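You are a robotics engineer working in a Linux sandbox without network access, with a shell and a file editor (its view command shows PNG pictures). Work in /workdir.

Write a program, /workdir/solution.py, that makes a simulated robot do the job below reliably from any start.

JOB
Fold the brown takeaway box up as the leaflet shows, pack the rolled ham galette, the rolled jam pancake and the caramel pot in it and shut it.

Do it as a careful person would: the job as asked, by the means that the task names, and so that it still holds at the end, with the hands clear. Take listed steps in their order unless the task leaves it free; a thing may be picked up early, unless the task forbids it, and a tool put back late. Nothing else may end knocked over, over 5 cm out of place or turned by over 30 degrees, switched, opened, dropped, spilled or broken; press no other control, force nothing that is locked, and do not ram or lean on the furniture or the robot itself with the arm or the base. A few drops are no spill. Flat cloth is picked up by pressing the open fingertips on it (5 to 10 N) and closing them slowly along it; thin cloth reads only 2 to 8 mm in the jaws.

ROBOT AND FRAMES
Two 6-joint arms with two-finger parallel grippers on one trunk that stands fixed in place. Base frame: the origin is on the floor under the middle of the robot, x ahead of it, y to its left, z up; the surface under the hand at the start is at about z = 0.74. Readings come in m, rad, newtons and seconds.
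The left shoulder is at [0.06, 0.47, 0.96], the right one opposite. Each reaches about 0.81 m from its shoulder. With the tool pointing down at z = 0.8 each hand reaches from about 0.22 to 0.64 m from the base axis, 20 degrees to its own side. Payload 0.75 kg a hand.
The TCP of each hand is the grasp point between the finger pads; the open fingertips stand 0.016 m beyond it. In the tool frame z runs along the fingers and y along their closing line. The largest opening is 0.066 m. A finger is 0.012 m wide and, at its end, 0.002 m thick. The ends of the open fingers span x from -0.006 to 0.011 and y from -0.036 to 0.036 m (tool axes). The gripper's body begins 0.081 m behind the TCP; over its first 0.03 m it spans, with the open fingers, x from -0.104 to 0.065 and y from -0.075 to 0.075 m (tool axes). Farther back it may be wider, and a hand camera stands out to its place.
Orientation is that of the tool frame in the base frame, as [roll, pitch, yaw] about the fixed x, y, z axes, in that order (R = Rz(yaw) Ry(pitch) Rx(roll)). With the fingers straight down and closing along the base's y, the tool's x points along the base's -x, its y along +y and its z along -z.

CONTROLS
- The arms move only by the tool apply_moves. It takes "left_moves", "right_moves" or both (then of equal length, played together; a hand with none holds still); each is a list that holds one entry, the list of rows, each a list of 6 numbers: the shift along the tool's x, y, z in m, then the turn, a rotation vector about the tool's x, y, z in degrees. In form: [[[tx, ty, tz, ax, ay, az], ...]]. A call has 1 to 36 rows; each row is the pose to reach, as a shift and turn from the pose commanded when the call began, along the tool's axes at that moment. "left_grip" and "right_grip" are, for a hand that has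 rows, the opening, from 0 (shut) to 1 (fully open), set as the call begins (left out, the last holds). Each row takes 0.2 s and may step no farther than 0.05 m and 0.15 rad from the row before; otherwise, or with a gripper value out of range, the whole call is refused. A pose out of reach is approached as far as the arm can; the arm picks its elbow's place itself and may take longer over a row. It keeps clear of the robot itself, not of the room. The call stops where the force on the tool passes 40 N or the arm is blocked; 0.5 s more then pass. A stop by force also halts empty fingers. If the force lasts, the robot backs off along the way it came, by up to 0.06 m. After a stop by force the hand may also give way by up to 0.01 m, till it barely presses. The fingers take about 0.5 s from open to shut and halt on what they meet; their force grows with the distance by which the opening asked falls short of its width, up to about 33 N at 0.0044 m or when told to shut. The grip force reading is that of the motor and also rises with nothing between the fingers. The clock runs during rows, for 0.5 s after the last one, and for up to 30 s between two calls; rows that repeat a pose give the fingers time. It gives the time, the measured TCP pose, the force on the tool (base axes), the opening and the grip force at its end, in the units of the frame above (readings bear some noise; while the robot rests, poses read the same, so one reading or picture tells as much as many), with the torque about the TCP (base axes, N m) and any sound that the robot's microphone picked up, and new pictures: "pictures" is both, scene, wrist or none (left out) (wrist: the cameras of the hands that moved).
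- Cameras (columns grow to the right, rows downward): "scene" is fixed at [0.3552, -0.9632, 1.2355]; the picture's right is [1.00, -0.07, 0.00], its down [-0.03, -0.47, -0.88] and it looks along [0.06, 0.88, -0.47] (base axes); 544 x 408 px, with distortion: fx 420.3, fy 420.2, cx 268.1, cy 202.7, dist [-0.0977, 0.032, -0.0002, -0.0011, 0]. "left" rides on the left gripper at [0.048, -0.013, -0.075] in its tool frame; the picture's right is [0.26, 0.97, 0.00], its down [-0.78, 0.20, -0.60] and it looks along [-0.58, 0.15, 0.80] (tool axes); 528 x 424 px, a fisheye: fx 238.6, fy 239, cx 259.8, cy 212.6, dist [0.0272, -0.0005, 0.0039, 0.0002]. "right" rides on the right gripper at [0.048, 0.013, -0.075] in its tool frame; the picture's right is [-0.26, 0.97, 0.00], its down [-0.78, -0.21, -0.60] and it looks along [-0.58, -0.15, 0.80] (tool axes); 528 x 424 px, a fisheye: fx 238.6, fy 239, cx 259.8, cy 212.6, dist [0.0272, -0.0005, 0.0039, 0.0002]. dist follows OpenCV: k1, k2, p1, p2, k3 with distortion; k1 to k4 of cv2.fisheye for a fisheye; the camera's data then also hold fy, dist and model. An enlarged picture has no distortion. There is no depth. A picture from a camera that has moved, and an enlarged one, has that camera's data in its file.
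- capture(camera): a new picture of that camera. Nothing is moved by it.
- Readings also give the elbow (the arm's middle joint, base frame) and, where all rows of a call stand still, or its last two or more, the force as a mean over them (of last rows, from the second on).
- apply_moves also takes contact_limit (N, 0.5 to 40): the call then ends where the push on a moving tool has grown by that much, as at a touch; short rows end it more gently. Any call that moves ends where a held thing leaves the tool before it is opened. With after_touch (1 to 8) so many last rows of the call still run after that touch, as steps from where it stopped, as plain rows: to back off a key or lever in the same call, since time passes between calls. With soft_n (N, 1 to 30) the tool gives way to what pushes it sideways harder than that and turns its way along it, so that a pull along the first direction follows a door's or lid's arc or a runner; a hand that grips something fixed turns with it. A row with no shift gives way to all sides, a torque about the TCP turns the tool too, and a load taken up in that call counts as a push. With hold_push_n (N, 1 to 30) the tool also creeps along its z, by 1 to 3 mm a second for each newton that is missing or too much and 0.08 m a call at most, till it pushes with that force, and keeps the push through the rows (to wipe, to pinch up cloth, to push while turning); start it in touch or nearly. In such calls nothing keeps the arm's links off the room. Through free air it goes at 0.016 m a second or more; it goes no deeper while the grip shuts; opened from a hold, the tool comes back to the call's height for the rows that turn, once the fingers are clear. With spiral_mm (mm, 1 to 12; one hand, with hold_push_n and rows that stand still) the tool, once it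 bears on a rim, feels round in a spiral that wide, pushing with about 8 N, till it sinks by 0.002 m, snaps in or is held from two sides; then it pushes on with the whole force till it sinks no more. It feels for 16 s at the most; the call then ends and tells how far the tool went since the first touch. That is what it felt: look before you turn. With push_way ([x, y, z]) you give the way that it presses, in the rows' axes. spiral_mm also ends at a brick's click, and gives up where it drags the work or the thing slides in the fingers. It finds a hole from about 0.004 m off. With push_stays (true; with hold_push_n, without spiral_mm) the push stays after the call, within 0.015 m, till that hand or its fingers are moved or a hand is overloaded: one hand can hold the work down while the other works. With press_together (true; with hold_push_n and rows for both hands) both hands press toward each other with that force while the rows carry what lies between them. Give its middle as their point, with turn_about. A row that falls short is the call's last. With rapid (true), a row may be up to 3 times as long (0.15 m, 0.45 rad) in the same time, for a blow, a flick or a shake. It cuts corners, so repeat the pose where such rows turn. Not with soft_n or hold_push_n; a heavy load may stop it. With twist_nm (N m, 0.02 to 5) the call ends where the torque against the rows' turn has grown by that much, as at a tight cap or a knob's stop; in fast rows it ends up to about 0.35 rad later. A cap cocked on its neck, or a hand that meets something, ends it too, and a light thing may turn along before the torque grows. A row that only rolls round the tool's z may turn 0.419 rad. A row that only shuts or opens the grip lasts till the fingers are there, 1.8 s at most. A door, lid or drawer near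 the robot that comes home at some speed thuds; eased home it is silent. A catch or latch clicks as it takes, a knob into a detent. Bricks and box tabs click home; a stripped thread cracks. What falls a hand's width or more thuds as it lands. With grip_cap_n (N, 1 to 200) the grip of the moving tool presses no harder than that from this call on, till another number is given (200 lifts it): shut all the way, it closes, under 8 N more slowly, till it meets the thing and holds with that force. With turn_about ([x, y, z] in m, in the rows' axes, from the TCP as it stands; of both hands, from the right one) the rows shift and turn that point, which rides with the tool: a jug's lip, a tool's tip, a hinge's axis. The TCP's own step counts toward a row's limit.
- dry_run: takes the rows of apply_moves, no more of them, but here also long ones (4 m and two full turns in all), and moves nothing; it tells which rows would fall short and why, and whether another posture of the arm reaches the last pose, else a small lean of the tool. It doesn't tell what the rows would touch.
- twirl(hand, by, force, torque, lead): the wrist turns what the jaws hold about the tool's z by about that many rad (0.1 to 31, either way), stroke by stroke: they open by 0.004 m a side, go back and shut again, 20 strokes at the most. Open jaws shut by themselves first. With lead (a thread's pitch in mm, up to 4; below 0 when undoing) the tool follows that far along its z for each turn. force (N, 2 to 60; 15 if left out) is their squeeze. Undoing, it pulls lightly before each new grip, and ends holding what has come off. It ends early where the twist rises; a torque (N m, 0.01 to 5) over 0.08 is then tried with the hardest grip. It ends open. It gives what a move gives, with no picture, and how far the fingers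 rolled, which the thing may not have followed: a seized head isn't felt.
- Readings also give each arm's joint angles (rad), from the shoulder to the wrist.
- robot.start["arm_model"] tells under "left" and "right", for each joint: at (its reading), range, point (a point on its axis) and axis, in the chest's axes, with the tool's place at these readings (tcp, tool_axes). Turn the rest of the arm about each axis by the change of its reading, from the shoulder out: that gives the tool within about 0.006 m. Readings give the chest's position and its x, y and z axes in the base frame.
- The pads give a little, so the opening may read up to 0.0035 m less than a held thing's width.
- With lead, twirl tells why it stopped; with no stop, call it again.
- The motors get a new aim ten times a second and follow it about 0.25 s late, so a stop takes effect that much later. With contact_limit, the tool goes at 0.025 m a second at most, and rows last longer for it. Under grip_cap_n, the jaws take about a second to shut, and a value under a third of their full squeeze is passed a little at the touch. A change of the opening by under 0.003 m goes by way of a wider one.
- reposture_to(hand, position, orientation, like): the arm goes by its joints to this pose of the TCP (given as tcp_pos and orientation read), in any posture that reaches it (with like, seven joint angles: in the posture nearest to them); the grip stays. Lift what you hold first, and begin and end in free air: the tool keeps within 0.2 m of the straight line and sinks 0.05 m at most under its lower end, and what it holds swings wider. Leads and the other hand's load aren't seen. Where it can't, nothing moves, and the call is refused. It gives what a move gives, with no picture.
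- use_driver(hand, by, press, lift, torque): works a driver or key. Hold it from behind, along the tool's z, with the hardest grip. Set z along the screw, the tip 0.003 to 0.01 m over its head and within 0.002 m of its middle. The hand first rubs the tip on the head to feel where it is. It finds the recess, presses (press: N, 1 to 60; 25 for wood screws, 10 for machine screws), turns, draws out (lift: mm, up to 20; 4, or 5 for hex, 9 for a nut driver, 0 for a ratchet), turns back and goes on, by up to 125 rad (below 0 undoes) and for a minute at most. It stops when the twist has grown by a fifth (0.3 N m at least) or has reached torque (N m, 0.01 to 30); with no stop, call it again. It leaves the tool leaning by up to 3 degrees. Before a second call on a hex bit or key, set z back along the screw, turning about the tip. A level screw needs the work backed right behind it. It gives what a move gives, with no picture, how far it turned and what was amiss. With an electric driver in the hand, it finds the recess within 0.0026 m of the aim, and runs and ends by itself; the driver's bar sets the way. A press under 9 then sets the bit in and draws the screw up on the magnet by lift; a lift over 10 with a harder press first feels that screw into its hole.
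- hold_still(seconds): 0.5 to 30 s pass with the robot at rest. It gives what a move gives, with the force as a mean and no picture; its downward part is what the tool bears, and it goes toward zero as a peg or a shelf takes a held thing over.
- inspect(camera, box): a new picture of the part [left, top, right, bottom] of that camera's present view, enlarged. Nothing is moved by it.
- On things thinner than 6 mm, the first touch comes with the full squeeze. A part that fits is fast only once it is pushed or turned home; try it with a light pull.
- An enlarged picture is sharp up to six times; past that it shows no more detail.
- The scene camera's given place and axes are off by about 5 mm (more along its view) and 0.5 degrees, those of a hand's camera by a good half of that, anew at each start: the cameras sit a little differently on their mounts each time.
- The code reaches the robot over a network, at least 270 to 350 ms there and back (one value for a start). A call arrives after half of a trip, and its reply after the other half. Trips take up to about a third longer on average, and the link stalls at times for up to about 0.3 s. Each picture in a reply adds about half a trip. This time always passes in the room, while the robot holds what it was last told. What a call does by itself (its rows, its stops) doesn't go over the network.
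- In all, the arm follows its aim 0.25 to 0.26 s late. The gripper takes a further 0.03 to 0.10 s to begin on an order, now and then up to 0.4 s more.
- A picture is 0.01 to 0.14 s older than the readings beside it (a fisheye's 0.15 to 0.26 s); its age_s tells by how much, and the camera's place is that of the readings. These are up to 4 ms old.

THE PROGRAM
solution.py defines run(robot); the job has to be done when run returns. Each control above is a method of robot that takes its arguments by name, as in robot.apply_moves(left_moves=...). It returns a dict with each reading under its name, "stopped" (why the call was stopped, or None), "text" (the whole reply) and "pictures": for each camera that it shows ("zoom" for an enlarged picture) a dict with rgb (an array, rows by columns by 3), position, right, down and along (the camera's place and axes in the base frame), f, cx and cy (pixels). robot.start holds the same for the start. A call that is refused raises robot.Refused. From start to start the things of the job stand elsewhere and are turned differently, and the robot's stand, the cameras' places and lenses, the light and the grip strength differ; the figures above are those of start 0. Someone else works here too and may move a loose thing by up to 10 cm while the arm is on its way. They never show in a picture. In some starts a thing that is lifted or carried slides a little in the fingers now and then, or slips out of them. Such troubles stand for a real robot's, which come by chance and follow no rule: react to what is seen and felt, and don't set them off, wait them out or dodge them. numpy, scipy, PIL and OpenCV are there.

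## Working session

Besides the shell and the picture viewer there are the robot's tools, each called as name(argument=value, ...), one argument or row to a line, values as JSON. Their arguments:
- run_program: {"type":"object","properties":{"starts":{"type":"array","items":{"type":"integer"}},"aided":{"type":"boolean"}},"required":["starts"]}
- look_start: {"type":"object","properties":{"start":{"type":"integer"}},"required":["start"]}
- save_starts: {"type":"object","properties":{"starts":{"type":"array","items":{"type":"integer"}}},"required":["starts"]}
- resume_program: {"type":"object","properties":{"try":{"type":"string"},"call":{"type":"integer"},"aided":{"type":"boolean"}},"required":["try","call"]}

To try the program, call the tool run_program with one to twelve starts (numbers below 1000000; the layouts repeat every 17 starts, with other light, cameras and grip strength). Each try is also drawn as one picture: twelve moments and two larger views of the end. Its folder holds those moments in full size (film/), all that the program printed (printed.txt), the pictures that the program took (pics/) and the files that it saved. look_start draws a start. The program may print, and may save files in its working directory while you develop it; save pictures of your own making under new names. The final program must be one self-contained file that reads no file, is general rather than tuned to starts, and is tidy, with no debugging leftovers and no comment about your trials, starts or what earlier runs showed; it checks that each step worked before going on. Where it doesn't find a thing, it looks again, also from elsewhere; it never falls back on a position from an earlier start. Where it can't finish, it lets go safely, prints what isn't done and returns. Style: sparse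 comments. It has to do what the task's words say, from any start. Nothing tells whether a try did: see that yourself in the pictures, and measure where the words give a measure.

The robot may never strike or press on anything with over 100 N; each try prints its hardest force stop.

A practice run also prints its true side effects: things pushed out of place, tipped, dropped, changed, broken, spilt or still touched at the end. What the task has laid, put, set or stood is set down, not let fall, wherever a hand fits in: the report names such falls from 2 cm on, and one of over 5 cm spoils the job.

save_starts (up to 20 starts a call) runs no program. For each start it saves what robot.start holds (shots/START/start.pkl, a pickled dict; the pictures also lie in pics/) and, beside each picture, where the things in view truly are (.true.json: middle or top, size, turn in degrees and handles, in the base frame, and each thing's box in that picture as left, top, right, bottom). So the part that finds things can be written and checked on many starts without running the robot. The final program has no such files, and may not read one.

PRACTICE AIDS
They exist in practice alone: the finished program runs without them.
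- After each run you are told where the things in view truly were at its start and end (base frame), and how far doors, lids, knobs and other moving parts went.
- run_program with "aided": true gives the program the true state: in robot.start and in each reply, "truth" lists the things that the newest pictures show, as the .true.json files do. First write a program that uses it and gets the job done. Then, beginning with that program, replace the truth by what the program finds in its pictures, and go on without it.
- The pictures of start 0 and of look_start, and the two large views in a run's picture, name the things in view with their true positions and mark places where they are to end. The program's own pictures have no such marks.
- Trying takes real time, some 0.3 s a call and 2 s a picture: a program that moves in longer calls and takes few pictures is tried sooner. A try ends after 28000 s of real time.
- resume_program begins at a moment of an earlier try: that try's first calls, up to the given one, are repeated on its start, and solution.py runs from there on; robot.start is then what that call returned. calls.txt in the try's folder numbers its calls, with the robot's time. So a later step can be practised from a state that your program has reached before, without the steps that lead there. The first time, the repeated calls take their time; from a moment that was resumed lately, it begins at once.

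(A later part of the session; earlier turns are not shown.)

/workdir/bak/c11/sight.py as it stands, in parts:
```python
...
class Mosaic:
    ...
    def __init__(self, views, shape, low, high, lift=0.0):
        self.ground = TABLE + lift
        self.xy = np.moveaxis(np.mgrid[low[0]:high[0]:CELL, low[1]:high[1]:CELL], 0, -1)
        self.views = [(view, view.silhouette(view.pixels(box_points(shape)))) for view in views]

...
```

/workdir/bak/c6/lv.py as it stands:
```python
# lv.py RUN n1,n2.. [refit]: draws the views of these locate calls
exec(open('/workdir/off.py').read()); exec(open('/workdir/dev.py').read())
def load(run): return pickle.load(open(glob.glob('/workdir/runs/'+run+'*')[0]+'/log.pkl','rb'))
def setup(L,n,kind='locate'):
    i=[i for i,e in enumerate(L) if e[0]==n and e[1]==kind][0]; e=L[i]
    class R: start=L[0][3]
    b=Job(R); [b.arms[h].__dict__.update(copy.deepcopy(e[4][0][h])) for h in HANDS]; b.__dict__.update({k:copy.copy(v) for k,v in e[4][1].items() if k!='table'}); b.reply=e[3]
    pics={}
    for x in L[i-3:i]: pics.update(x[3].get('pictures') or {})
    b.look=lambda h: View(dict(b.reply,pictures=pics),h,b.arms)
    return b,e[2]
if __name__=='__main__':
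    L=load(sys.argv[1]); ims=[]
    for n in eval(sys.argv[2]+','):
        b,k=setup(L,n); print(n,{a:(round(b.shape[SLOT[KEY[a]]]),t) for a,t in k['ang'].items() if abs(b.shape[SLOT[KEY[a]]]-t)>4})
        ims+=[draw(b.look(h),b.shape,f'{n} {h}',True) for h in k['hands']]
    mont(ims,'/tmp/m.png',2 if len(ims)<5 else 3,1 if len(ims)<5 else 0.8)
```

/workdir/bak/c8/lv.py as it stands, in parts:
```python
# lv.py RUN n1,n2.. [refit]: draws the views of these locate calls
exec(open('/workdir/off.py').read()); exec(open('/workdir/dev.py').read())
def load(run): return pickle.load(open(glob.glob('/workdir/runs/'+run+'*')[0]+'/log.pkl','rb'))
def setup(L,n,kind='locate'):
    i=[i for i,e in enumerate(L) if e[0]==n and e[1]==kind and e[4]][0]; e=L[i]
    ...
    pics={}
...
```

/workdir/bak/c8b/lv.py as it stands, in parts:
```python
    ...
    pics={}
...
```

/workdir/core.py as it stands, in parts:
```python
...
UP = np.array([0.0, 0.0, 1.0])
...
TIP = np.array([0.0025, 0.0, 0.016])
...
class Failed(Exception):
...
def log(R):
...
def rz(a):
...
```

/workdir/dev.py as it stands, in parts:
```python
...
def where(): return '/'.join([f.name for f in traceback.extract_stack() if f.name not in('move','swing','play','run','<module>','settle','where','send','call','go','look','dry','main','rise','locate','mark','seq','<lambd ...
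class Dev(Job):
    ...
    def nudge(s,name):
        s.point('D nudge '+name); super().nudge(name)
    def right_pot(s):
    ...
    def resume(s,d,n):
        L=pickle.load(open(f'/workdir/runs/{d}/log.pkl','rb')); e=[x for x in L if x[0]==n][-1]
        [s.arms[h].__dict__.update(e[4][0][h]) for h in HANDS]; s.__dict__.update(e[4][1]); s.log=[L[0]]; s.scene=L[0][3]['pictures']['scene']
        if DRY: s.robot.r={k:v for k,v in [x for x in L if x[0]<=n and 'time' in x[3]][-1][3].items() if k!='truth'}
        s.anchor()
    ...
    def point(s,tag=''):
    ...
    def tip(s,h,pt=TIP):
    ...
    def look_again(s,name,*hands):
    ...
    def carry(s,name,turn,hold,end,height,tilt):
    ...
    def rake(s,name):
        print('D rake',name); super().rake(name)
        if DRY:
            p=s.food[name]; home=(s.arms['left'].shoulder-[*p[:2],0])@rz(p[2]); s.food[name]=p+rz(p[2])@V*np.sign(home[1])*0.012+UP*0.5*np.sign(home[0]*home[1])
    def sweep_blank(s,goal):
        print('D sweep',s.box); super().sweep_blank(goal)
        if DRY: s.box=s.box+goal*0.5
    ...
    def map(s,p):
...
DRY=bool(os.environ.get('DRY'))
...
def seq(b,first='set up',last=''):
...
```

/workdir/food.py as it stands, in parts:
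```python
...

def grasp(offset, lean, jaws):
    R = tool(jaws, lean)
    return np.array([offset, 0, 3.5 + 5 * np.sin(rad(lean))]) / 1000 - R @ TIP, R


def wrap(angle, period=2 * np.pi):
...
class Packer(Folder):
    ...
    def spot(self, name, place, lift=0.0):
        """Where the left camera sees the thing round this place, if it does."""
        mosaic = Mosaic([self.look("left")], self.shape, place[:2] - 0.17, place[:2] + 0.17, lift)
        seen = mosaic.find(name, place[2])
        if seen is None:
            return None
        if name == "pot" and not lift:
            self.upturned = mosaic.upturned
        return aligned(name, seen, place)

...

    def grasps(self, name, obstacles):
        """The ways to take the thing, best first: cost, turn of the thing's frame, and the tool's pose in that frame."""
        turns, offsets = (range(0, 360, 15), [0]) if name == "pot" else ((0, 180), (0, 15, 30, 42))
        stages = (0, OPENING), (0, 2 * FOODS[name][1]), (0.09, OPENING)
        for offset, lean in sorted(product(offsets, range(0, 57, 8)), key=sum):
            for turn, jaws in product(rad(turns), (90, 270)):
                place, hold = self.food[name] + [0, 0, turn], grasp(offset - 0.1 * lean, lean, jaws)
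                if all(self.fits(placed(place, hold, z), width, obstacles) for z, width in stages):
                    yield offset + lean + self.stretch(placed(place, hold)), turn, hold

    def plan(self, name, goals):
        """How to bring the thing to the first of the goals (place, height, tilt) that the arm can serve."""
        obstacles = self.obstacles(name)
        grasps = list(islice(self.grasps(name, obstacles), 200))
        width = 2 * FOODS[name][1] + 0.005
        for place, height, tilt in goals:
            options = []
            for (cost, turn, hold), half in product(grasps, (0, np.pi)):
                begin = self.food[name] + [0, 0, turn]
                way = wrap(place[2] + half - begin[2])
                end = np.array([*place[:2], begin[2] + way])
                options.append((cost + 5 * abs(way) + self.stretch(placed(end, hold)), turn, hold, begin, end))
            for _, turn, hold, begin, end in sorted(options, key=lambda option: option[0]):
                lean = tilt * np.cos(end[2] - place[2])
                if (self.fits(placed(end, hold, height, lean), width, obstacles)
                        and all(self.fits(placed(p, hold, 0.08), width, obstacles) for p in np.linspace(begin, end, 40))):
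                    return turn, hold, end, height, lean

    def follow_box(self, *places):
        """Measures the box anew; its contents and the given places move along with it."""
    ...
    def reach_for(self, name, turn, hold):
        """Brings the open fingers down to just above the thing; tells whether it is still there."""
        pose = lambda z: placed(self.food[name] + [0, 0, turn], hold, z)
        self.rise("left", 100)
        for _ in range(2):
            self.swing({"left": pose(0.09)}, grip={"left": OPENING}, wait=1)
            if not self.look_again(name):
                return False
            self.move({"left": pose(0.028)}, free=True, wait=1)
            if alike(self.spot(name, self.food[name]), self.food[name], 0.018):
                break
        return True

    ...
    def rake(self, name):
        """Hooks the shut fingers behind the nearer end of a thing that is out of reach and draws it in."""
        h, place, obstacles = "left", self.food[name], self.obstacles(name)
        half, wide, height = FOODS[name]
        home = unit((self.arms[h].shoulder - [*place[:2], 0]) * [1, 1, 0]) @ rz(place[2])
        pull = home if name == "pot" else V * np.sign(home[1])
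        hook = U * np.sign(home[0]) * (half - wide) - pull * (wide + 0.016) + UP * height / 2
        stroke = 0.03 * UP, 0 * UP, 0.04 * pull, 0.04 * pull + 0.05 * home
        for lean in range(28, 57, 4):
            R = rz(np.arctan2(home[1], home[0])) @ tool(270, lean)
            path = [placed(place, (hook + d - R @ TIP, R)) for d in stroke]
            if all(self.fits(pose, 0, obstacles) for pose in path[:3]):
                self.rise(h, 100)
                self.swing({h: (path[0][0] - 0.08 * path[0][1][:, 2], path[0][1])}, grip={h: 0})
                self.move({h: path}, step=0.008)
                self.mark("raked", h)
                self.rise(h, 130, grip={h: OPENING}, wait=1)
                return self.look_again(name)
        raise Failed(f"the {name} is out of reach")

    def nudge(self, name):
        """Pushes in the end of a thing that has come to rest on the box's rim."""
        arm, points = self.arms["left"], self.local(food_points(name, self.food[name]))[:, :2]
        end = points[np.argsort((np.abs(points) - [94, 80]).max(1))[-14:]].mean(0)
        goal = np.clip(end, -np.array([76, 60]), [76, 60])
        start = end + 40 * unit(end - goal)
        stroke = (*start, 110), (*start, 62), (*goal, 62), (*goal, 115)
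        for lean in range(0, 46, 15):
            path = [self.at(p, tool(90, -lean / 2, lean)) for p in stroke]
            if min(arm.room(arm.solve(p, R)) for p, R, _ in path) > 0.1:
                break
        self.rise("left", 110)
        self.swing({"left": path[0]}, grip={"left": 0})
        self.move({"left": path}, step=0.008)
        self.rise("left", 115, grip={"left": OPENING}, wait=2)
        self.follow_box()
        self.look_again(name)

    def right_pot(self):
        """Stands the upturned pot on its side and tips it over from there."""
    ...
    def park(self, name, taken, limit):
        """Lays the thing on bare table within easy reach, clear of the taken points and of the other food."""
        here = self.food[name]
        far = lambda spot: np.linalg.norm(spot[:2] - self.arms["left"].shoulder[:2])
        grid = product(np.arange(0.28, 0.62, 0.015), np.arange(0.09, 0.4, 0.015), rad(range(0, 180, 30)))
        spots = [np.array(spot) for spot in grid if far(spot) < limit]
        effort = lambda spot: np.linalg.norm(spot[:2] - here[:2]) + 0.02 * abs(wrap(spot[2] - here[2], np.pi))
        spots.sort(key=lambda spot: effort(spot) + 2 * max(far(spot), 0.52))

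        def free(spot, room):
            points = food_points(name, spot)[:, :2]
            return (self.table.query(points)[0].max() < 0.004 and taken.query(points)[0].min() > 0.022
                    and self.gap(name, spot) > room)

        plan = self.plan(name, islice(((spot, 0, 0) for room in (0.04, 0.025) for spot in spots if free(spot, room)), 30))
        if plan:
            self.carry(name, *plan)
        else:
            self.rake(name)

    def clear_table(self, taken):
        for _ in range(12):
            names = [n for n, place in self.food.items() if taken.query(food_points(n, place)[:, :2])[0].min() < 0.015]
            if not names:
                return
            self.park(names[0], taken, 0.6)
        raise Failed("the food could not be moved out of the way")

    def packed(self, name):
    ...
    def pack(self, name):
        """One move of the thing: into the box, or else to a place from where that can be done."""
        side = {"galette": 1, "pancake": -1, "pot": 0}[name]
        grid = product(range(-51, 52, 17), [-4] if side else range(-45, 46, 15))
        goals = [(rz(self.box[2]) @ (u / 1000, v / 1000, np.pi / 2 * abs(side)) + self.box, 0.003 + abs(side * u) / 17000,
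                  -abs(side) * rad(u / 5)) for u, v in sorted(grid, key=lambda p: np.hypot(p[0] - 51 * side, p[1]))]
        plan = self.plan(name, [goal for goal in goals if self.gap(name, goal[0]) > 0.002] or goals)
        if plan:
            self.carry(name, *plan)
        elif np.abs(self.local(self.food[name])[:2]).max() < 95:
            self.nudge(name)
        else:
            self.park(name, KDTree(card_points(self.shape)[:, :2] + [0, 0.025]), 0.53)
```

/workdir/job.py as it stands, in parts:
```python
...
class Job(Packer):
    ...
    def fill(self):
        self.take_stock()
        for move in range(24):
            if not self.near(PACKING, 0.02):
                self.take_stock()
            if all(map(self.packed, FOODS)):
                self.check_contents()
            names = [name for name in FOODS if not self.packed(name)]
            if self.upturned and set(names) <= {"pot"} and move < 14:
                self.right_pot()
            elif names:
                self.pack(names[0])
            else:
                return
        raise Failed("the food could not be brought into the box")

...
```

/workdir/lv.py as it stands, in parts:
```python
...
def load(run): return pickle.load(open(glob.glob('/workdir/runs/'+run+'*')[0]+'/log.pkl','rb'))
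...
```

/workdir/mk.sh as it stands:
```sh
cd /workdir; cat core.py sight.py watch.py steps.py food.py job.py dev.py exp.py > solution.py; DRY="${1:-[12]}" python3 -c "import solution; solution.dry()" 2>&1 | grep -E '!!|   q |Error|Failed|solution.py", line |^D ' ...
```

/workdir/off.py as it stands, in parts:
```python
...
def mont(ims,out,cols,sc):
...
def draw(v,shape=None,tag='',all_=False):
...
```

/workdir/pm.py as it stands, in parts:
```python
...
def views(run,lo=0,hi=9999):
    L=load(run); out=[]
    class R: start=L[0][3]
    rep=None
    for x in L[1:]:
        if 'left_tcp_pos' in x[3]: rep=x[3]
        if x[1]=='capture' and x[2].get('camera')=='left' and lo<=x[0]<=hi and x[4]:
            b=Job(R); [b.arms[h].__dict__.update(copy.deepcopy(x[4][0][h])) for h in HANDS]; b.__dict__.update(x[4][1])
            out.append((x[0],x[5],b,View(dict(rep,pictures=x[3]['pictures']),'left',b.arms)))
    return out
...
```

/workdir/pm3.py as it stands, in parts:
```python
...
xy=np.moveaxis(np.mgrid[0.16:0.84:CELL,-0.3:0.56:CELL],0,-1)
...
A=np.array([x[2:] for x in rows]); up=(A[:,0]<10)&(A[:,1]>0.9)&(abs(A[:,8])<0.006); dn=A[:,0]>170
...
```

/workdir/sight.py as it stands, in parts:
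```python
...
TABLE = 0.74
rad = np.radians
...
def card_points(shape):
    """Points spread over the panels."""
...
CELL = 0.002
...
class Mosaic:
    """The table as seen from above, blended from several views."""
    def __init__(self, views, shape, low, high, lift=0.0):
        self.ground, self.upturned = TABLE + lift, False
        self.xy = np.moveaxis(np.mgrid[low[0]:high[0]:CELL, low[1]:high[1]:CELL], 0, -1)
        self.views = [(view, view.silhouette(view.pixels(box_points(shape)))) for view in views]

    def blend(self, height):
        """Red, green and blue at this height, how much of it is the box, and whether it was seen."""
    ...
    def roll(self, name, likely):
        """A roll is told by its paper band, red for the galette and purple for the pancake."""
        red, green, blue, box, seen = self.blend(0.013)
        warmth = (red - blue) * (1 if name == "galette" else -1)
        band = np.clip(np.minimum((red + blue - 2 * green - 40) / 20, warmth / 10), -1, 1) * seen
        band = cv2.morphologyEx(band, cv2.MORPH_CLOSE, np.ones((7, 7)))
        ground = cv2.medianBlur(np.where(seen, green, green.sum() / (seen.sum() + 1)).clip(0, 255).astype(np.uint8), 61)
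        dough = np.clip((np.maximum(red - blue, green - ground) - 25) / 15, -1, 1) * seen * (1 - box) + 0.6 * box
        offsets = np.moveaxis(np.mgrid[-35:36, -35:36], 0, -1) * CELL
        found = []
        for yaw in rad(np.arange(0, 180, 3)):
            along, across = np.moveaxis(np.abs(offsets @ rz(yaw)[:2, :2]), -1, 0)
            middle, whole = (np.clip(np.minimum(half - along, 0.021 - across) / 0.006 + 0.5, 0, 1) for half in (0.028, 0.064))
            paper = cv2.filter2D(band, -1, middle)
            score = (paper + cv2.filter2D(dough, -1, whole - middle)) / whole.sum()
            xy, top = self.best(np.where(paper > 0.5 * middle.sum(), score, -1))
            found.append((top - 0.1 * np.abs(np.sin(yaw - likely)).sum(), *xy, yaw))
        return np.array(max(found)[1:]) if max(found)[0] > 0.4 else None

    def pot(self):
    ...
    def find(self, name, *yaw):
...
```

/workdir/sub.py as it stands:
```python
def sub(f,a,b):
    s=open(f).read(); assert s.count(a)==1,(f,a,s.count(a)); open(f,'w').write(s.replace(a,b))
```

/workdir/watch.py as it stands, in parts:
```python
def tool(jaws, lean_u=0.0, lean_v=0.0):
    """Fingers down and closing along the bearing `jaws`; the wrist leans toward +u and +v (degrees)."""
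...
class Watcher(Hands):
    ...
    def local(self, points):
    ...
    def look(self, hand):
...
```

```bash
cd /workdir; for n in 102 106 110; do echo "== $n"; sed -n '/ tuck$/,$p' runs/092_start$n/out.txt | grep -v '!!' | cut -c1-230 | head -32; done
```

```text
== 102
=321 tuck
FF329-336 [-2 -4  0] [ 1 -1 -1] [ 1 -1  0] .
D carry galette [459. 151.  60.] -> [416. -29.  90.] lean 24 off -2 cpu 30
F340 galette true [461 154 752  60   0] uv [ 97. 180.] err 0 0 0 True
S342 gal lift 0 seen [-1 -1  0] true [0 0] z 12 tilt 0
S346 gal lift 14 seen [-1  3  0] true [-1  3] z 13 tilt 0
=346 drop galette 7
=348 dropped
D carry stop test drop
FF354-357 [  9 -36  59] [ 1 -1 -1] [ 1 -1  0] .
F358 galette true [428  -3 783  76  26] uv [62. 22.] err 8 -36 59 False
D carry galette [436. -40. 135.] -> [416. -29.  90.] lean 24 off 27 cpu 33
F361 galette true [428  -3 783  76  26] uv [62. 22.] err 18 -10 59 False
=361 D nudge galette
L367 B28 @365 -25 0 e -0 -1 0.3  
F368 galette true [428  -3 783  76  26] uv [62. 22.] err 11 2 59 False
=368 D nudge galette
F375 galette true [428  -3 783  76  26] uv [62. 22.] err 10 -1 59 True
=375 D nudge galette
F382 galette true [428  -3 783  76  26] uv [62. 22.] err 11 1 59 True
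=382 D nudge galette
F389 galette true [428  -3 783  76  26] uv [62. 22.] err 10 0 59 True
=389 D nudge galette
F396 galette true [428  -3 783  76  26] uv [62. 22.] err 10 0 59 True
=396 D nudge galette
F403 galette true [428  -3 783  76  26] uv [62. 22.] err 11 0 59 True
=403 D nudge galette
F410 galette true [428  -3 783  76  26] uv [62. 22.] err 10 0 59 True
=410 D nudge galette
F417 galette true [428  -3 783  76  26] uv [62. 22.] err 11 0 59 True
=417 D nudge galette
F424 galette true [428  -3 783  76  26] uv [62. 22.] err 10 0 59 True
== 106
=308 tuck
FF316-323 [-1 -2 -2] [-1  1  0] [-1  1  0] .
D carry galette [574. 128.  84.] -> [417. -31.  90.] lean 24 off -2 cpu 30
F327 galette true [575 130 752 -94   0] uv [210. 155.] err 0 0 0 True
S329 gal lift 0 seen [0 0 0] true [0 0] z 12 tilt 0
S333 gal lift 14 seen [ 2 -1  0] true [ 2 -1] z 11 tilt 1
=333 drop galette 6
=335 dropped
D carry stop test drop
F341 galette true [500  39 752 -91   0] uv [135.  65.] err 0 -1 0 False
D carry galette [501.  37.  90.] -> [417. -31.  90.] lean 24 off 27 cpu 31
F344 galette true [500  39 752 -91   0] uv [135.  65.] err 0 0 0 True
S346 gal lift 0 seen [0 1 0] true [1 1] z 12 tilt 0
S350 gal lift 14 seen [2 0 0] true [3 1] z 11 tilt 1
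L353 B26 @365 -27 0 e -0 0 0.1  
S354 gal lift 70 seen [2 4 0] true [0 4] z 10 tilt 10
F359 galette true [414 -28 755 -91   0] uv [49. -4.] err 0 -1 0 True
D carry pancake [424. 249.  57.] -> [315. -32.  91.] lean 7 off 0 cpu 33
F362 pancake true [425 248 752  57   0] uv [ 62. 272.] err 0 1 0 True
S364 pan lift 0 seen [1 1 0] true [-1 -1] z 12 tilt 0
S368 pan lift 14 seen [3 3 0] true [-1  2] z 13 tilt 0
=368 drop pancake 7
=370 dropped
D carry stop test drop
F376 pancake true [261 173 752  98 180] uv [-102.  199.] err -5 2 -8 False
D rake pancake
EXC 376 Failed('the pancake is out of reach') ['seq:if on: b.attempt(f); b.point(name)', 'attempt:return stage()', 'fill:self.pack(names[0])', 'pack:self.park(name, KDTree(card_points(self.shape)[:, :2] + [0, ', 'park:self.rake(na
== 110
=329 tuck
L337  @364 -30 1 e 0 1 -0.3 333 0.84 
FF337-344 [ 9 -2 -1] [-4  1  1] [ 3 -1  0] .
D carry galette [511. 202. 159.] -> [416. -34.  90.] lean 24 off -2 cpu 32
F347 galette true [502 204 752 160   0] uv [140. 233.] err 5 -1 -1 True
S349 gal lift 0 seen [-3 -1  0] true [6 0] z 12 tilt 0
S353 gal lift 14 seen [0 0 0] true [7 2] z 11 tilt 0
=353 drop galette 6
=355 dropped
D carry stop test drop
F361 galette true [469  76 766 158  23] uv [105. 105.] err 9 -25 -50 False
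D carry galette [478.  50. 108.] -> [416. -34.  90.] lean 15 off 28 cpu 33
F364 galette true [469  76 766 158  23] uv [105. 105.] err -1 1 -2 False
D rake galette
EXC 364 Failed('the galette is out of reach') ['seq:if on: b.attempt(f); b.point(name)', 'attempt:return stage()', 'fill:self.pack(names[0])', 'pack:self.park(name, KDTree(card_points(self.shape)[:, :2] + [0, ', 'park:self.rake(na
```

```bash
cd /workdir && for n in 103 104 107 109 111; do echo "== $n"; sed -n '/ tuck$/,$p' runs/092_start$n/out.txt | grep -E 'nudge|right_pot|stop|D lid|EXC|rake' | grep -v 'test drop' | cut -c1-100|tr '\n' ';'; grep -E '^F[0-9]' runs/092_start$n/out.txt | tail -3 | cut -c1-75; done; grep -h 'inner wall' -B3 runs/092*/out.txt | grep -E 'other arm|stop' ; cat > pm5.py <<'E'
exec(open('pm.py').read().split("if __name__=='__main__':\n    ims=[]\n    for n,w")[0])
ims=[]
for r,ns in (('092_start102',(354,361,375)),('092_start106',(376,)),('092_start110',(361,364))):
    for n,w,b,v in views(r,min(ns),max(ns)):
        if n in ns: ims.append(draw(v,None,'%s %d'%(r[9:],n)))
mont(ims,'/tmp/m.png',3,0.75)
E
python3 pm5.py
```

```text
== 103
=448 D nudge pancake;D lid 89.88734101043883 90.13737367943064 2;F459 galette true [422 -33 755  92 180] uv [50. -2.] err 3 -1 -1 True
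F460 pancake true [318 -23 755 106   0] uv [-54.   7.] err 0 0 -3 True
F461 pot true [375 -13 752 -52   0] uv [ 3. 18.] err 0 0 0 True
== 104
D lid 90.69572746671943 90.25276142740783 2;F467 galette true [420 -34 755 -89 180] uv [52. -3.] err 3 -1 -1 True
F468 pancake true [317 -38 755  91   0] uv [-51.  -5.] err 0 0 -1 True
F469 pot true [367 -32 752  83   0] uv [-1. -0.] err 1 0 0 True
== 107
D carry stop the pancake is not held well;D carry stop the pancake is not held well;D lid 89.80275278365927 88.38603370809223 2;F471 galette true [413 -23 755 -91   0] uv [47.  8.] err 4 0 0 True
F472 pancake true [318 -45 755 -83   0] uv [-48. -14.] err 1 0 -4 True
F473 pot true [365 -30 752 -27   0] uv [-1.  1.] err 0 0 0 True
== 109
D carry stop the galette is not held well;D carry stop the galette is not held well;D lid 89.57877037799877 89.27797910942141 2;F487 galette true [416 -28 755 -91   0] uv [48. -2.] err 4 -2 -1 True
F488 pancake true [317 -27 755  90   0] uv [-51.  -3.] err 2 0 0 True
F489 pot true [369 -24 752 108   0] uv [1. 1.] err 2 0 0 True
== 111
D lid 88.9357876930231 94.56312468499713 2;F458 galette true [413 -27 755  89   0] uv [50.  2.] err 2 0 1 True
F459 pancake true [312 -29 755 -91   0] uv [-51.  -3.] err 0 0 1 True
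F460 pot true [364 -28 752  73   0] uv [1. 0.] err 2 0 0 True
```

View /tmp/m.png

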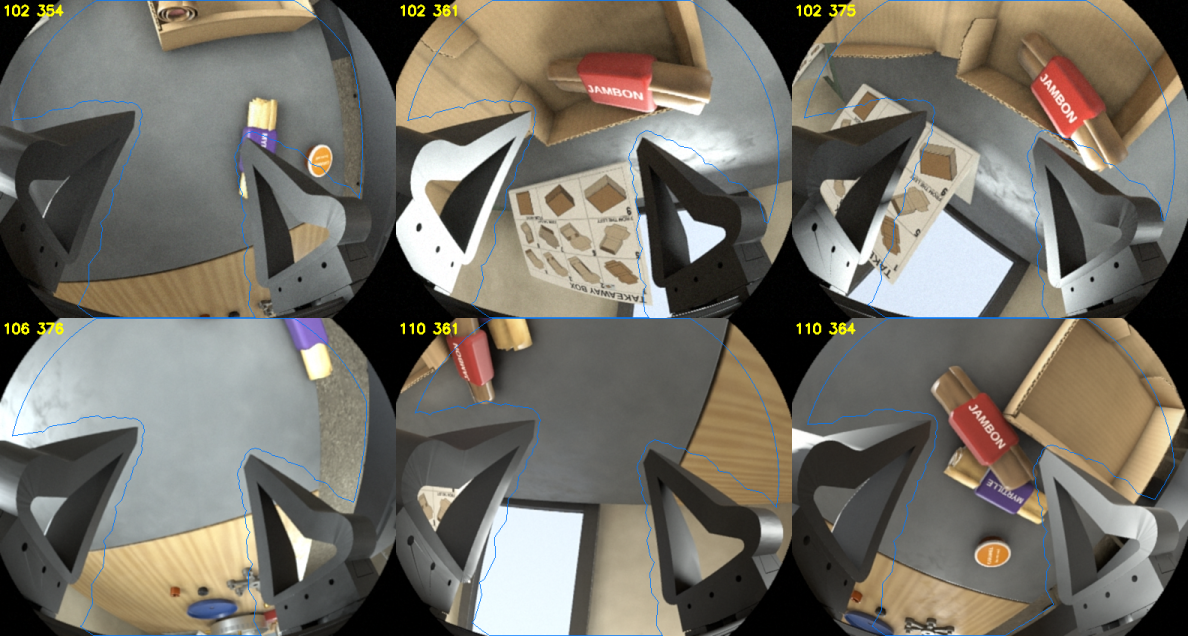

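```bash
cd /workdir && cat > rm1.py <<'E'
exec(open('pm.py').read().split("if __name__=='__main__':\n    ims=[]\n    for n,w")[0])
def scores(m,name,height):
    red, green, blue, box, seen = m.blend(height)
    warmth = (red - blue) * (1 if name == "galette" else -1)
    band = np.clip(np.minimum((red + blue - 2 * green - 40) / 20, warmth / 10), -1, 1) * seen
    band = cv2.morphologyEx(band, cv2.MORPH_CLOSE, np.ones((7, 7)))
    ground = cv2.medianBlur(np.where(seen, green, green.sum() / (seen.sum() + 1)).clip(0, 255).astype(np.uint8), 61)
    dough = np.clip((np.maximum(red - blue, green - ground) - 25) / 15, -1, 1) * seen * (1 - box) + 0.6 * box
    return band.astype(np.float32),dough.astype(np.float32)
out=[]
for run in sorted(glob.glob('runs/07[56]_*/log.pkl')+glob.glob('runs/092_*/log.pkl')):
    r=run.split('/')[1]; last=None
    for n,w,b,v in views(r):
        if not ('spot' in w or 'look_again' in w): continue
        for name in ('galette','pancake'):
            t=np.array(b.tfood[name]); p=b.food[name]
            if np.linalg.norm(b.arms['left'].tip()[:2]-t[:2])>0.09 or np.linalg.norm(p[:2]-t[:2])>0.1 or b.arms['left'].width==0: continue
            key=(r,name,*np.round(v.p,2),*np.round(t,2))
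            if any(o[0]==key for o in out): continue
            m=Mosaic([v],b.shape,p[:2]-0.17,p[:2]+0.17)
            out.append((key,r,n,name,t,p,m.xy[0,0],[np.float16(scores(m,name,h)) for h in (0.013,0.028,0.043)]))
pickle.dump(out,open('/tmp/rolls.pkl','wb')); print(len(out))
E
python3 rm1.py; cat > rm2.py <<'E'
exec(open('off.py').read())
D=pickle.load(open('/tmp/rolls.pkl','rb'))
offsets = np.moveaxis(np.mgrid[-35:36, -35:36], 0, -1) * CELL
K=[]
for yaw in rad(np.arange(0, 180, 3)):
    along, across = np.moveaxis(np.abs(offsets @ rz(yaw)[:2, :2]), -1, 0)
    K.append((yaw,*(np.float32(np.clip(np.minimum(half - along, 0.021 - across) / 0.006 + 0.5, 0, 1)) for half in (0.028, 0.064))))
rows=[]
for key,r,n,name,t,p,o,L in D:
    res=[]
    for band,dough in np.float32(L):
        f=[]
        for yaw,middle,whole in K:
            paper=cv2.filter2D(band,-1,middle); s=np.where(paper>0.5*middle.sum(),(paper+cv2.filter2D(dough,-1,whole-middle))/whole.sum(),-1)
            ij=np.argwhere(s>=s.max()-0.01).mean(0); f.append((s.max()-0.1*abs(np.sin(yaw-p[2])),*(o+ij*CELL),yaw))
        f=max(f); ij=(np.array(f[1:3])-o)/CELL; I,J=np.indices(band.shape)
        area=((band>0)&(np.hypot(I-ij[0],J-ij[1])<25)).sum()*4/(56*42)
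        res.append((f[0],area,*(rz(-rad(t[3]))[:2,:2]@(f[1:3]-t[:2])*1e3),np.degrees(wrap(f[3]-rad(t[3]),np.pi))))
    rows.append((r,n,name,t,np.array(res)))
pickle.dump(rows,open('/tmp/rrows.pkl','wb'))
E
time python3 rm2.py; cat > rm3.py <<'E'
exec(open('off.py').read()); np.set_printoptions(precision=2)
R=pickle.load(open('/tmp/rrows.pkl','rb'))
flat=[x for x in R if x[3][2]<0.758]; A=np.array([x[4] for x in flat]); ok=A[:,0,0]>0.4
print(len(flat),ok.sum(),'area',np.percentile(A[ok,0,1],[0,5,50,95,99,100]),'err',np.percentile(abs(A[ok,0,2:]),[50,95,100],axis=0).T)
for r,n,name,t,res in R:
    if t[2]>=0.758 or res[0,1]>1.45 or abs(res[0,4])>12: print(r,n,name[:3],'z%d t%d'%(t[2]*1e3-752,t[4]),*['|%.2f a%.2f %d %d %d'%tuple(x) for x in res])
E
python3 rm3.py
```

```text
268
252 245 area [0.62 1.04 1.12 1.21 1.27 1.36] err [[ 1.7   6.64 11.04]
 [ 1.02  4.2   7.13]
 [ 0.76  2.24 61.23]]
075_start59 341 gal z3 t0 |0.70 a1.36 -3 -2 -61 |0.65 a1.12 3 7 -1 |0.57 a0.92 9 18 -1
092_start102 361 gal z31 t26 |0.76 a1.79 -5 -20 59 |0.71 a1.45 -4 -8 59 |0.61 a1.13 -1 0 -6
092_start102 368 gal z31 t26 |0.72 a1.67 5 -10 59 |0.68 a1.40 3 -5 5 |0.64 a1.16 0 0 5
092_start102 375 gal z31 t26 |0.72 a1.65 1 -10 59 |0.68 a1.39 0 -5 5 |0.64 a1.14 0 0 2
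092_start102 382 gal z31 t26 |0.72 a1.66 3 -10 59 |0.68 a1.40 1 -5 5 |0.65 a1.15 0 0 5
092_start103 442 pan z30 t25 |0.75 a1.23 3 -8 2 |0.71 a1.03 2 -6 2 |0.64 a0.85 0 -3 2
092_start103 446 pan z30 t25 |0.77 a1.35 1 -3 2 |0.75 a1.17 0 -2 0 |0.71 a1.01 0 0 0
092_start107 329 gal z0 t0 |-1.00 a0.01 52 61 27 |-1.00 a0.00 52 61 27 |-1.00 a0.00 52 61 27
092_start107 375 pan z27 t26 |0.70 a1.20 -11 -2 -4 |0.58 a1.02 -5 0 -4 |0.42 a0.84 1 1 -1
092_start107 378 pan z27 t26 |0.77 a1.28 -8 0 -1 |0.65 a1.07 -4 0 -1 |0.47 a0.88 0 1 -1
092_start107 380 pan z27 t26 |0.72 a1.55 -11 0 -1 |0.58 a1.18 -7 0 -1 |0.35 a0.85 0 0 -4
092_start107 394 pan z26 t25 |0.78 a1.21 -6 0 -1 |0.67 a1.06 -3 1 -1 |0.50 a0.87 1 1 -1
092_start107 397 pan z26 t25 |0.77 a1.28 -7 0 -1 |0.65 a1.06 -3 1 -1 |0.48 a0.87 0 1 -1
092_start107 399 pan z26 t25 |0.72 a1.54 -10 0 -1 |0.59 a1.17 -6 0 -1 |0.37 a0.85 0 1 -1
092_start107 413 pan z26 t25 |0.78 a1.22 -7 0 -2 |0.67 a1.06 -4 0 -2 |0.50 a0.88 0 1 -2
092_start107 416 pan z26 t25 |0.77 a1.27 -8 0 -2 |0.66 a1.06 -4 0 -2 |0.47 a0.87 0 1 -2
092_start107 418 pan z26 t25 |0.72 a1.50 -11 0 -2 |0.58 a1.14 -6 0 -2 |0.36 a0.83 0 1 -2
092_start110 364 gal z14 t23 |0.79 a1.28 2 -1 -2 |0.68 a1.08 0 -1 -2 |0.44 a0.88 -1 0 -2
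092_start111 354 gal z0 t0 |-1.00 a0.00 -29 -80 24 |-1.00 a0.00 -29 -80 24 |-1.00 a0.00 -29 -80 24
real	2m45.016s
user	2m44.006s
sys	0m0.248s
```

```bash
cd /workdir && cat > /tmp/e.py <<'E'
import sys; sys.path.insert(0,'/workdir')
from sub import sub
sub('sight.py','''        self.ground, self.upturned = TABLE + lift, False
''','''        self.ground = TABLE + lift
        self.upturned = self.oversize = False
''')
sub('sight.py','''        return np.array(max(found)[1:]) if max(found)[0] > 0.4 else None
''','''        top, *place = max(found)
        self.oversize = (band[np.linalg.norm(self.xy - place[:2], axis=2) < 0.05] > 0).sum() > 1.3 * middle.sum()
        return np.array(place) if top > 0.4 else None
''')
sub('food.py','''        """Where the left camera sees the thing round this place, if it does."""
        mosaic = Mosaic([self.look("left")], self.shape, place[:2] - 0.17, place[:2] + 0.17, lift)
        seen = mosaic.find(name, place[2])
''','''        """Where the left camera sees the thing round this place, if it does. A roll that looks too large lies higher."""
        view = self.look("left")
        for raised in (0, 0.015, 0.03):
            mosaic = Mosaic([view], self.shape, place[:2] - 0.17, place[:2] + 0.17, lift + raised)
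            seen = mosaic.find(name, place[2])
            if lift or not mosaic.oversize:
                break
''')
sub('food.py','''def grasp(offset, lean, jaws):
    R = tool(jaws, lean)
    return np.array([offset, 0, 3.5 + 5 * np.sin(rad(lean))]) / 1000 - R @ TIP, R
''','''def grasp(offset, lean, jaws, sideways=0):
    R = tool(jaws, lean, sideways)
    return np.array([offset, 0, 3.5 + 5 * np.sin(rad(lean)) + abs(sideways) / 2]) / 1000 - R @ TIP, R
''')
sub('food.py','''    def grasps(self, name, obstacles):''','''    def grasps(self, name, obstacles, sideways=(0,)):''')
sub('food.py','''            for turn, jaws in product(rad(turns), (90, 270)):
                place, hold = self.food[name] + [0, 0, turn], grasp(offset - 0.1 * lean, lean, jaws)
''','''            for turn, jaws, side in product(rad(turns), (90, 270), sideways):
                place, hold = self.food[name] + [0, 0, turn], grasp(offset - 0.1 * lean, lean, jaws, side)
''')
sub('food.py','''        grasps = list(islice(self.grasps(name, obstacles), 200))
''','''        grasps = list(islice(self.grasps(name, obstacles), 200))
        if not grasps and name != "pot":
            grasps = [option for option in self.grasps(name, obstacles, (-14, 14)) if option[0] < 80]
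''')
sub('food.py','''                return self.look_again(name)
        raise Failed(f"the {name} is out of reach")
''','''                self.look_again(name)
                return True
        return False
''')
sub('food.py','''        """Pushes in the end of a thing that has come to rest on the box's rim."""''','''        """Pushes in the end of a thing that has come to rest on the box's rim; tells whether that moved it."""''')
sub('food.py','''        self.follow_box()
        self.look_again(name)

    def right_pot''','''        self.follow_box()
        return not self.look_again(name) or self.packed(name)

    def right_pot''')
sub('food.py','''        if plan:
            self.carry(name, *plan)
        else:
            self.rake(name)
''','''        if plan:
            self.carry(name, *plan)
        return bool(plan) or self.rake(name)
''')
sub('food.py','''            self.park(names[0], taken, 0.6)
''','''            if not any(self.park(name, taken, 0.6) for name in names):
                break
''')
sub('food.py','''        """One move of the thing: into the box, or else to a place from where that can be done."""
''','''        """One move of the thing, if the hand gets at it: into the box, or else to a place from where that can be done."""
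        if np.abs(self.local(self.food[name])[:2]).max() < 90 and self.nudge(name):
            return True
''')
sub('food.py','''        elif np.abs(self.local(self.food[name])[:2]).max() < 95:
            self.nudge(name)
        else:
            self.park(name, KDTree(card_points(self.shape)[:, :2] + [0, 0.025]), 0.53)
''','''        return bool(plan) or self.park(name, KDTree(card_points(self.shape)[:, :2] + [0, 0.025]), 0.53)
''')
sub('job.py','''            elif names:
                self.pack(names[0])
            else:
                return
''','''            elif not names:
                return
            elif not any(map(self.pack, names)):
                break
''')
sub('dev.py',"s.point('D nudge '+name); super().nudge(name)","s.point('D nudge '+name); return super().nudge(name)")
sub('dev.py',"print('D rake',name); super().rake(name)","print('D rake',name); r=super().rake(name)")
sub('dev.py',"+UP*0.5*np.sign(home[0]*home[1])\n","+UP*0.5*np.sign(home[0]*home[1])\n        return r\n")
E
python3 /tmp/e.py; sh mk.sh "[3,6]" | grep -v '!!'; cat > exp.py <<'E'
MARK=()
def go(b):
    if DRY:
        for d,n in (('092_start106',376),('092_start110',364)):
            b.resume(d,n); b.food={k:np.array([f[0],f[1],rad(f[3])]) for k,f in b.tfood.items()}; b.fill()
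        return
    t=b.reply['time']
    for d,n in (('092_start102',353),('092_start106',376),('092_start110',364)):
        L=open(f'/workdir/runs/{d}/calls.txt').read().split('\n')
        if abs(float([l for l in L if l.split()[:1]==[str(n)]][0].split()[1])-t)<12: b.resume(d,n); print(d); break
    seq(b,'fill','fill')
E
sh mk.sh "[3]"; grep -E '^ *353 ' runs/092_start102/calls.txt;grep -E '^ *376 ' runs/092_start106/calls.txt;grep -E '^ *364 ' runs/092_start110/calls.txt
```

```text
D start 3
D carry galette [489.  60. 113.] -> [460. 135. 150.] lean 15 off -1 cpu 1
D carry pancake [266.  92.  -5.] -> [535. 225.  -0.] lean 0 off 0 cpu 1
D carry pot [ 335.    2. -179.] -> [355. 225. -90.] lean 0 off 0 cpu 1
D carry galette [460. 135. 150.] -> [416. -34.  90.] lean 24 off -2 cpu 3
D carry pancake [535. 225.  -0.] -> [314. -34.  90.] lean 7 off 0 cpu 3
D carry pot [355. 225. -90.] -> [365. -30. 180.] lean 15 off -1 cpu 4
D lid 90.0 90.0 0
D time 947
D start 6
D sweep [ 0.3868 -0.067   0.3351]
D rake galette
D carry galette [ 688.  187. -159.] -> [ 535.  255. -150.] lean 40 off 38 cpu 6
D carry galette [ 535.  255. -150.] -> [ 416.  -34. -270.] lean 24 off -2 cpu 6
D carry pancake [376. 236. -68.] -> [314. -34.  90.] lean 7 off 0 cpu 7
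D carry pot [525. 143.  11.] -> [365. -30. 180.] lean 15 off -1 cpu 7
D lid 90.0 90.0 0
D time 947
D start 3
D carry pancake [261. 173.  98.] -> [315. -32. 271.] lean 0 off 0 cpu 0
D carry pot [372. 120.  74.] -> [366. -27. 181.] lean 15 off -1 cpu 1
D carry galette [469.  76. 158.] -> [416. -34. 450.] lean 16 off 14 cpu 1
  !! 372 carry/reach_for {'lroom': 26}
  !! 373 carry/carry {'lroom': 15}
  !! 374 carry/carry {'lroom': 15}
  !! 375 carry/carry {'lroom': 21}
  !! 376 carry/carry {'lroom': 28}
D carry pancake [415. 118.  -1.] -> [314. -34.  90.] lean 7 off 0 cpu 1
D carry pot [370. 210. -62.] -> [365. -30. 180.] lean 15 off -1 cpu 2
D time 906
353 812.0 s apply_moves
376 811.3 s capture
364 802.7 s capture
```

```bash
cd /workdir && python3 - <<'E'
import pickle,numpy as np
C=[]
for d,n in (('092_start102',353),('092_start106',376),('092_start110',364)):
    exec(open('off.py').read())
    L=pickle.load(open(f'runs/{d}/log.pkl','rb')); C.append((d,n,[float(v) for v in [x for x in L if x[0]<=n and 'left_tcp_pos' in x[3]][-1][3]['left_tcp_pos']]))
open('exp.py','w').write(f'''MARK=()
def go(b):
    d,n,_=min({C},key=lambda c: np.linalg.norm(np.subtract(c[2],b.reply['left_tcp_pos'])))
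    b.resume(d,n); print(d); seq(b,'fill','fill')
''')
E
sh mk.sh "[3]" | tail -2
```

```text
D carry pot [373. 209.   0.] -> [365. -30. 180.] lean 15 off -1 cpu 1
D time 904
```

resume_program(
  try="092_start102",
  call=353,
  aided=true,
)

```text
start 102: the program ran to its end; ended at 920 s after 59 calls; force stops 0; side effects: rolled ham galette was let fall 4 cm into its place; picture: runs/093_start102/film.png
truly, at the start (base frame, m): brown takeaway box middle [0.346, -0.168, 0.741], turned 171.0 degrees; rolled ham galette middle [0.456, 0.086, 0.752], turned -9.0 degrees; brown takeaway box inside top [0.346, -0.169, 0.743], turned 171.0 degrees; rolled jam pancake middle [0.381, 0.211, 0.752], turned 70.0 degrees; caramel pot middle [0.271, 0.222, 0.749], turned -9.0 degrees; brown takeaway box inner wall middle [0.372, 0.0, 0.741], turned to -0.0 degrees (shut 90.0, open 0.0); brown takeaway box wall top middle [0.367, -0.029, 0.741], turned to -0.0 degrees (shut 90.0, open 0.0); brown takeaway box right front ear middle [0.244, -0.041, 0.741], turned to -0.0 degrees (shut 90.0, open 0.0); brown takeaway box front wall middle [0.363, -0.058, 0.741], turned to -0.0 degrees (shut 90.0, open 0.0); brown takeaway box right side middle [0.227, -0.15, 0.741], turned to 0.0 degrees (shut 90.0, open 0.0); brown takeaway box right back ear middle [0.211, -0.258, 0.741], turned to 0.0 degrees (shut 90.0, open 0.0); brown takeaway box back wall middle [0.33, -0.277, 0.741], turned to -0.0 degrees (shut 90.0, open 0.0); brown takeaway box left front ear middle [0.482, -0.077, 0.741], turned to -0.0 degrees (shut 90.0, open 0.0); brown takeaway box left side middle [0.466, -0.186, 0.741], turned to 0.0 degrees (shut 90.0, open 0.0); brown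 takeaway box left back ear middle [0.449, -0.295, 0.741], turned to 0.0 degrees (shut 90.0, open 0.0); brown takeaway box right lid wing middle [0.205, -0.368, 0.741], turned to 0.0 degrees (shut 90.0, open 0.0)
truly, at the end (base frame, m): brown takeaway box middle [0.366, -0.025, 0.741], turned -180.0 degrees; rolled ham galette middle [0.397, -0.017, 0.755], turned 110.0 degrees; brown takeaway box inside top [0.366, -0.027, 0.743], turned -180.0 degrees; rolled jam pancake middle [0.316, -0.033, 0.755], turned 91.0 degrees; caramel pot middle [0.363, -0.045, 0.761], turned -37.0 degrees; brown takeaway box lid flap middle [0.368, -0.291, 0.873], turned to 53.2 degrees (shut 90.0, open 0.0); brown takeaway box wall top middle [0.366, 0.056, 0.794], turned to 92.0 degrees (shut 90.0, open 0.0); brown takeaway box right side middle [0.272, -0.026, 0.768], turned to 89.5 degrees (shut 90.0, open 0.0); brown takeaway box right back ear middle [0.302, -0.106, 0.768], turned to 90.4 degrees (shut 90.0, open 0.0); brown takeaway box inner wall middle [0.366, 0.052, 0.768], turned to 87.2 degrees (shut 90.0, open 0.0); brown takeaway box front wall middle [0.365, 0.059, 0.768], turned to 89.5 degrees (shut 90.0, open 0.0); brown takeaway box right front ear middle [0.301, 0.055, 0.768], turned to 89.6 degrees (shut 90.0, open 0.0); brown takeaway box lid middle [0.367, -0.223, 0.809], turned to 4.6 degrees (shut 90.0, open 0.0); brown takeaway box right lid wing middle [0.279, -0.215, 0.828], turned to 92.6 degrees (shut 90.0, open 0.0); brown takeaway box left back ear middle [0.431, -0.106, 0.768], turned to 89.8 degrees (shut 90.0, open 0.0); brown takeaway box left lid wing middle [0.455, -0.214, 0.828], turned to 93.8 degrees (shut 90.0, open 0.0)
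truly, parts that move: brown takeaway box inner wall turns from 90 (shut) to 0 (open) degrees: -0 at the start, -0 to 108.9 on the way, 87.2 at the end; brown takeaway box wall top turns from 90 (shut) to 0 (open) degrees: -0 at the start, -0 to 96.9 on the way, 92 at the end; brown takeaway box right front ear turns from 90 (shut) to 0 (open) degrees: -0 at the start, -0 to 163 on the way, 89.6 at the end; brown takeaway box front wall turns from 90 (shut) to 0 (open) degrees: -0 at the start, -0 to 90.6 on the way, 89.5 at the end; brown takeaway box right side turns from 90 (shut) to 0 (open) degrees: 0 at the start, 0 to 130.4 on the way, 89.5 at the end; brown takeaway box right back ear turns from 90 (shut) to 0 (open) degrees: 0 at the start, -0.7 to 172 on the way, 90.4 at the end; brown takeaway box back wall turns from 90 (shut) to 0 (open) degrees: -0 at the start, -0.3 to 28 on the way, 28 at the end; brown takeaway box left front ear turns from 90 (shut) to 0 (open) degrees: -0 at the start, -2.2 to 132.8 on the way, 89.6 at the end
```

resume_program(
  try="092_start106",
  call=376,
  aided=true,
)

```text
start 106: the program ran to its end; ended at 910 s after 53 calls; force stops 0; side effects: none; picture: runs/094_start106/film.png
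truly, at the start (base frame, m): brown takeaway box middle [0.443, -0.17, 0.741], turned -175.0 degrees; rolled ham galette middle [0.573, 0.129, 0.752], turned -94.0 degrees; brown takeaway box inside top [0.443, -0.172, 0.743], turned -175.0 degrees; rolled jam pancake middle [0.423, 0.247, 0.752], turned 57.0 degrees; caramel pot middle [0.321, 0.147, 0.749], turned 75.0 degrees; brown takeaway box right side middle [0.323, -0.182, 0.741], turned to 0.0 degrees (shut 90.0, open 0.0); brown takeaway box right back ear middle [0.334, -0.291, 0.741], turned to 0.0 degrees (shut 90.0, open 0.0); brown takeaway box right front ear middle [0.313, -0.072, 0.741], turned to -0.0 degrees (shut 90.0, open 0.0); brown takeaway box back wall middle [0.454, -0.281, 0.741], turned to -0.0 degrees (shut 90.0, open 0.0); brown takeaway box front wall middle [0.433, -0.06, 0.741], turned to -0.0 degrees (shut 90.0, open 0.0); brown takeaway box wall top middle [0.43, -0.03, 0.741], turned to -0.0 degrees (shut 90.0, open 0.0); brown takeaway box inner wall middle [0.427, -0.001, 0.741], turned to -0.0 degrees (shut 90.0, open 0.0); brown takeaway box left side middle [0.563, -0.159, 0.741], turned to 0.0 degrees (shut 90.0, open 0.0); brown takeaway box right lid wing middle [0.354, -0.399, 0.741], turned to 0.0 degrees (shut 90.0, open 0.0); brown takeaway box left back ear middle [0.573, -0.269, 0.741], turned to 0.0 degrees (shut 90.0, open 0.0); brown takeaway box lid middle [0.463, -0.386, 0.741], turned to 0.0 degrees (shut 90.0, open 0.0)
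truly, at the end (base frame, m): brown takeaway box middle [0.363, -0.025, 0.741], turned -180.0 degrees; rolled ham galette middle [0.412, -0.029, 0.755], turned -91.0 degrees; brown takeaway box inside top [0.363, -0.027, 0.743], turned -180.0 degrees; rolled jam pancake middle [0.313, -0.032, 0.755], turned 88.0 degrees; caramel pot middle [0.365, -0.024, 0.752], turned 74.0 degrees; brown takeaway box lid flap middle [0.364, -0.293, 0.871], turned to 52.7 degrees (shut 90.0, open 0.0); brown takeaway box wall top middle [0.362, 0.056, 0.794], turned to 91.7 degrees (shut 90.0, open 0.0); brown takeaway box right side middle [0.269, -0.026, 0.768], turned to 89.5 degrees (shut 90.0, open 0.0); brown takeaway box right back ear middle [0.298, -0.107, 0.768], turned to 90.0 degrees (shut 90.0, open 0.0); brown takeaway box inner wall middle [0.362, 0.052, 0.768], turned to 87.6 degrees (shut 90.0, open 0.0); brown takeaway box front wall middle [0.362, 0.059, 0.768], turned to 89.5 degrees (shut 90.0, open 0.0); brown takeaway box right front ear middle [0.297, 0.055, 0.768], turned to 89.6 degrees (shut 90.0, open 0.0); brown takeaway box lid middle [0.364, -0.224, 0.807], turned to 6.1 degrees (shut 90.0, open 0.0); brown takeaway box left back ear middle [0.428, -0.106, 0.768], turned to 89.6 degrees (shut 90.0, open 0.0); brown takeaway box left lid wing middle [0.452, -0.215, 0.826], turned to 95.0 degrees (shut 90.0, open 0.0); brown takeaway box left side middle [0.457, -0.025, 0.768], turned to 89.4 degrees (shut 90.0, open 0.0)
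truly, parts that move: brown takeaway box right side turns from 90 (shut) to 0 (open) degrees: 0 at the start, 0 to 130.4 on the way, 89.5 at the end; brown takeaway box right back ear turns from 90 (shut) to 0 (open) degrees: 0 at the start, -1.8 to 172 on the way, 90 at the end; brown takeaway box right front ear turns from 90 (shut) to 0 (open) degrees: -0 at the start, -0 to 164.5 on the way, 89.6 at the end; brown takeaway box back wall turns from 90 (shut) to 0 (open) degrees: -0 at the start, -0.7 to 26.2 on the way, 26.2 at the end; brown takeaway box front wall turns from 90 (shut) to 0 (open) degrees: -0 at the start, -0 to 90.6 on the way, 89.5 at the end; brown takeaway box wall top turns from 90 (shut) to 0 (open) degrees: -0 at the start, -0 to 97 on the way, 91.7 at the end; brown takeaway box inner wall turns from 90 (shut) to 0 (open) degrees: -0 at the start, -0 to 109.1 on the way, 87.6 at the end; brown takeaway box left side turns from 90 (shut) to 0 (open) degrees: 0 at the start, 0 to 136.8 on the way, 89.4 at the end
```

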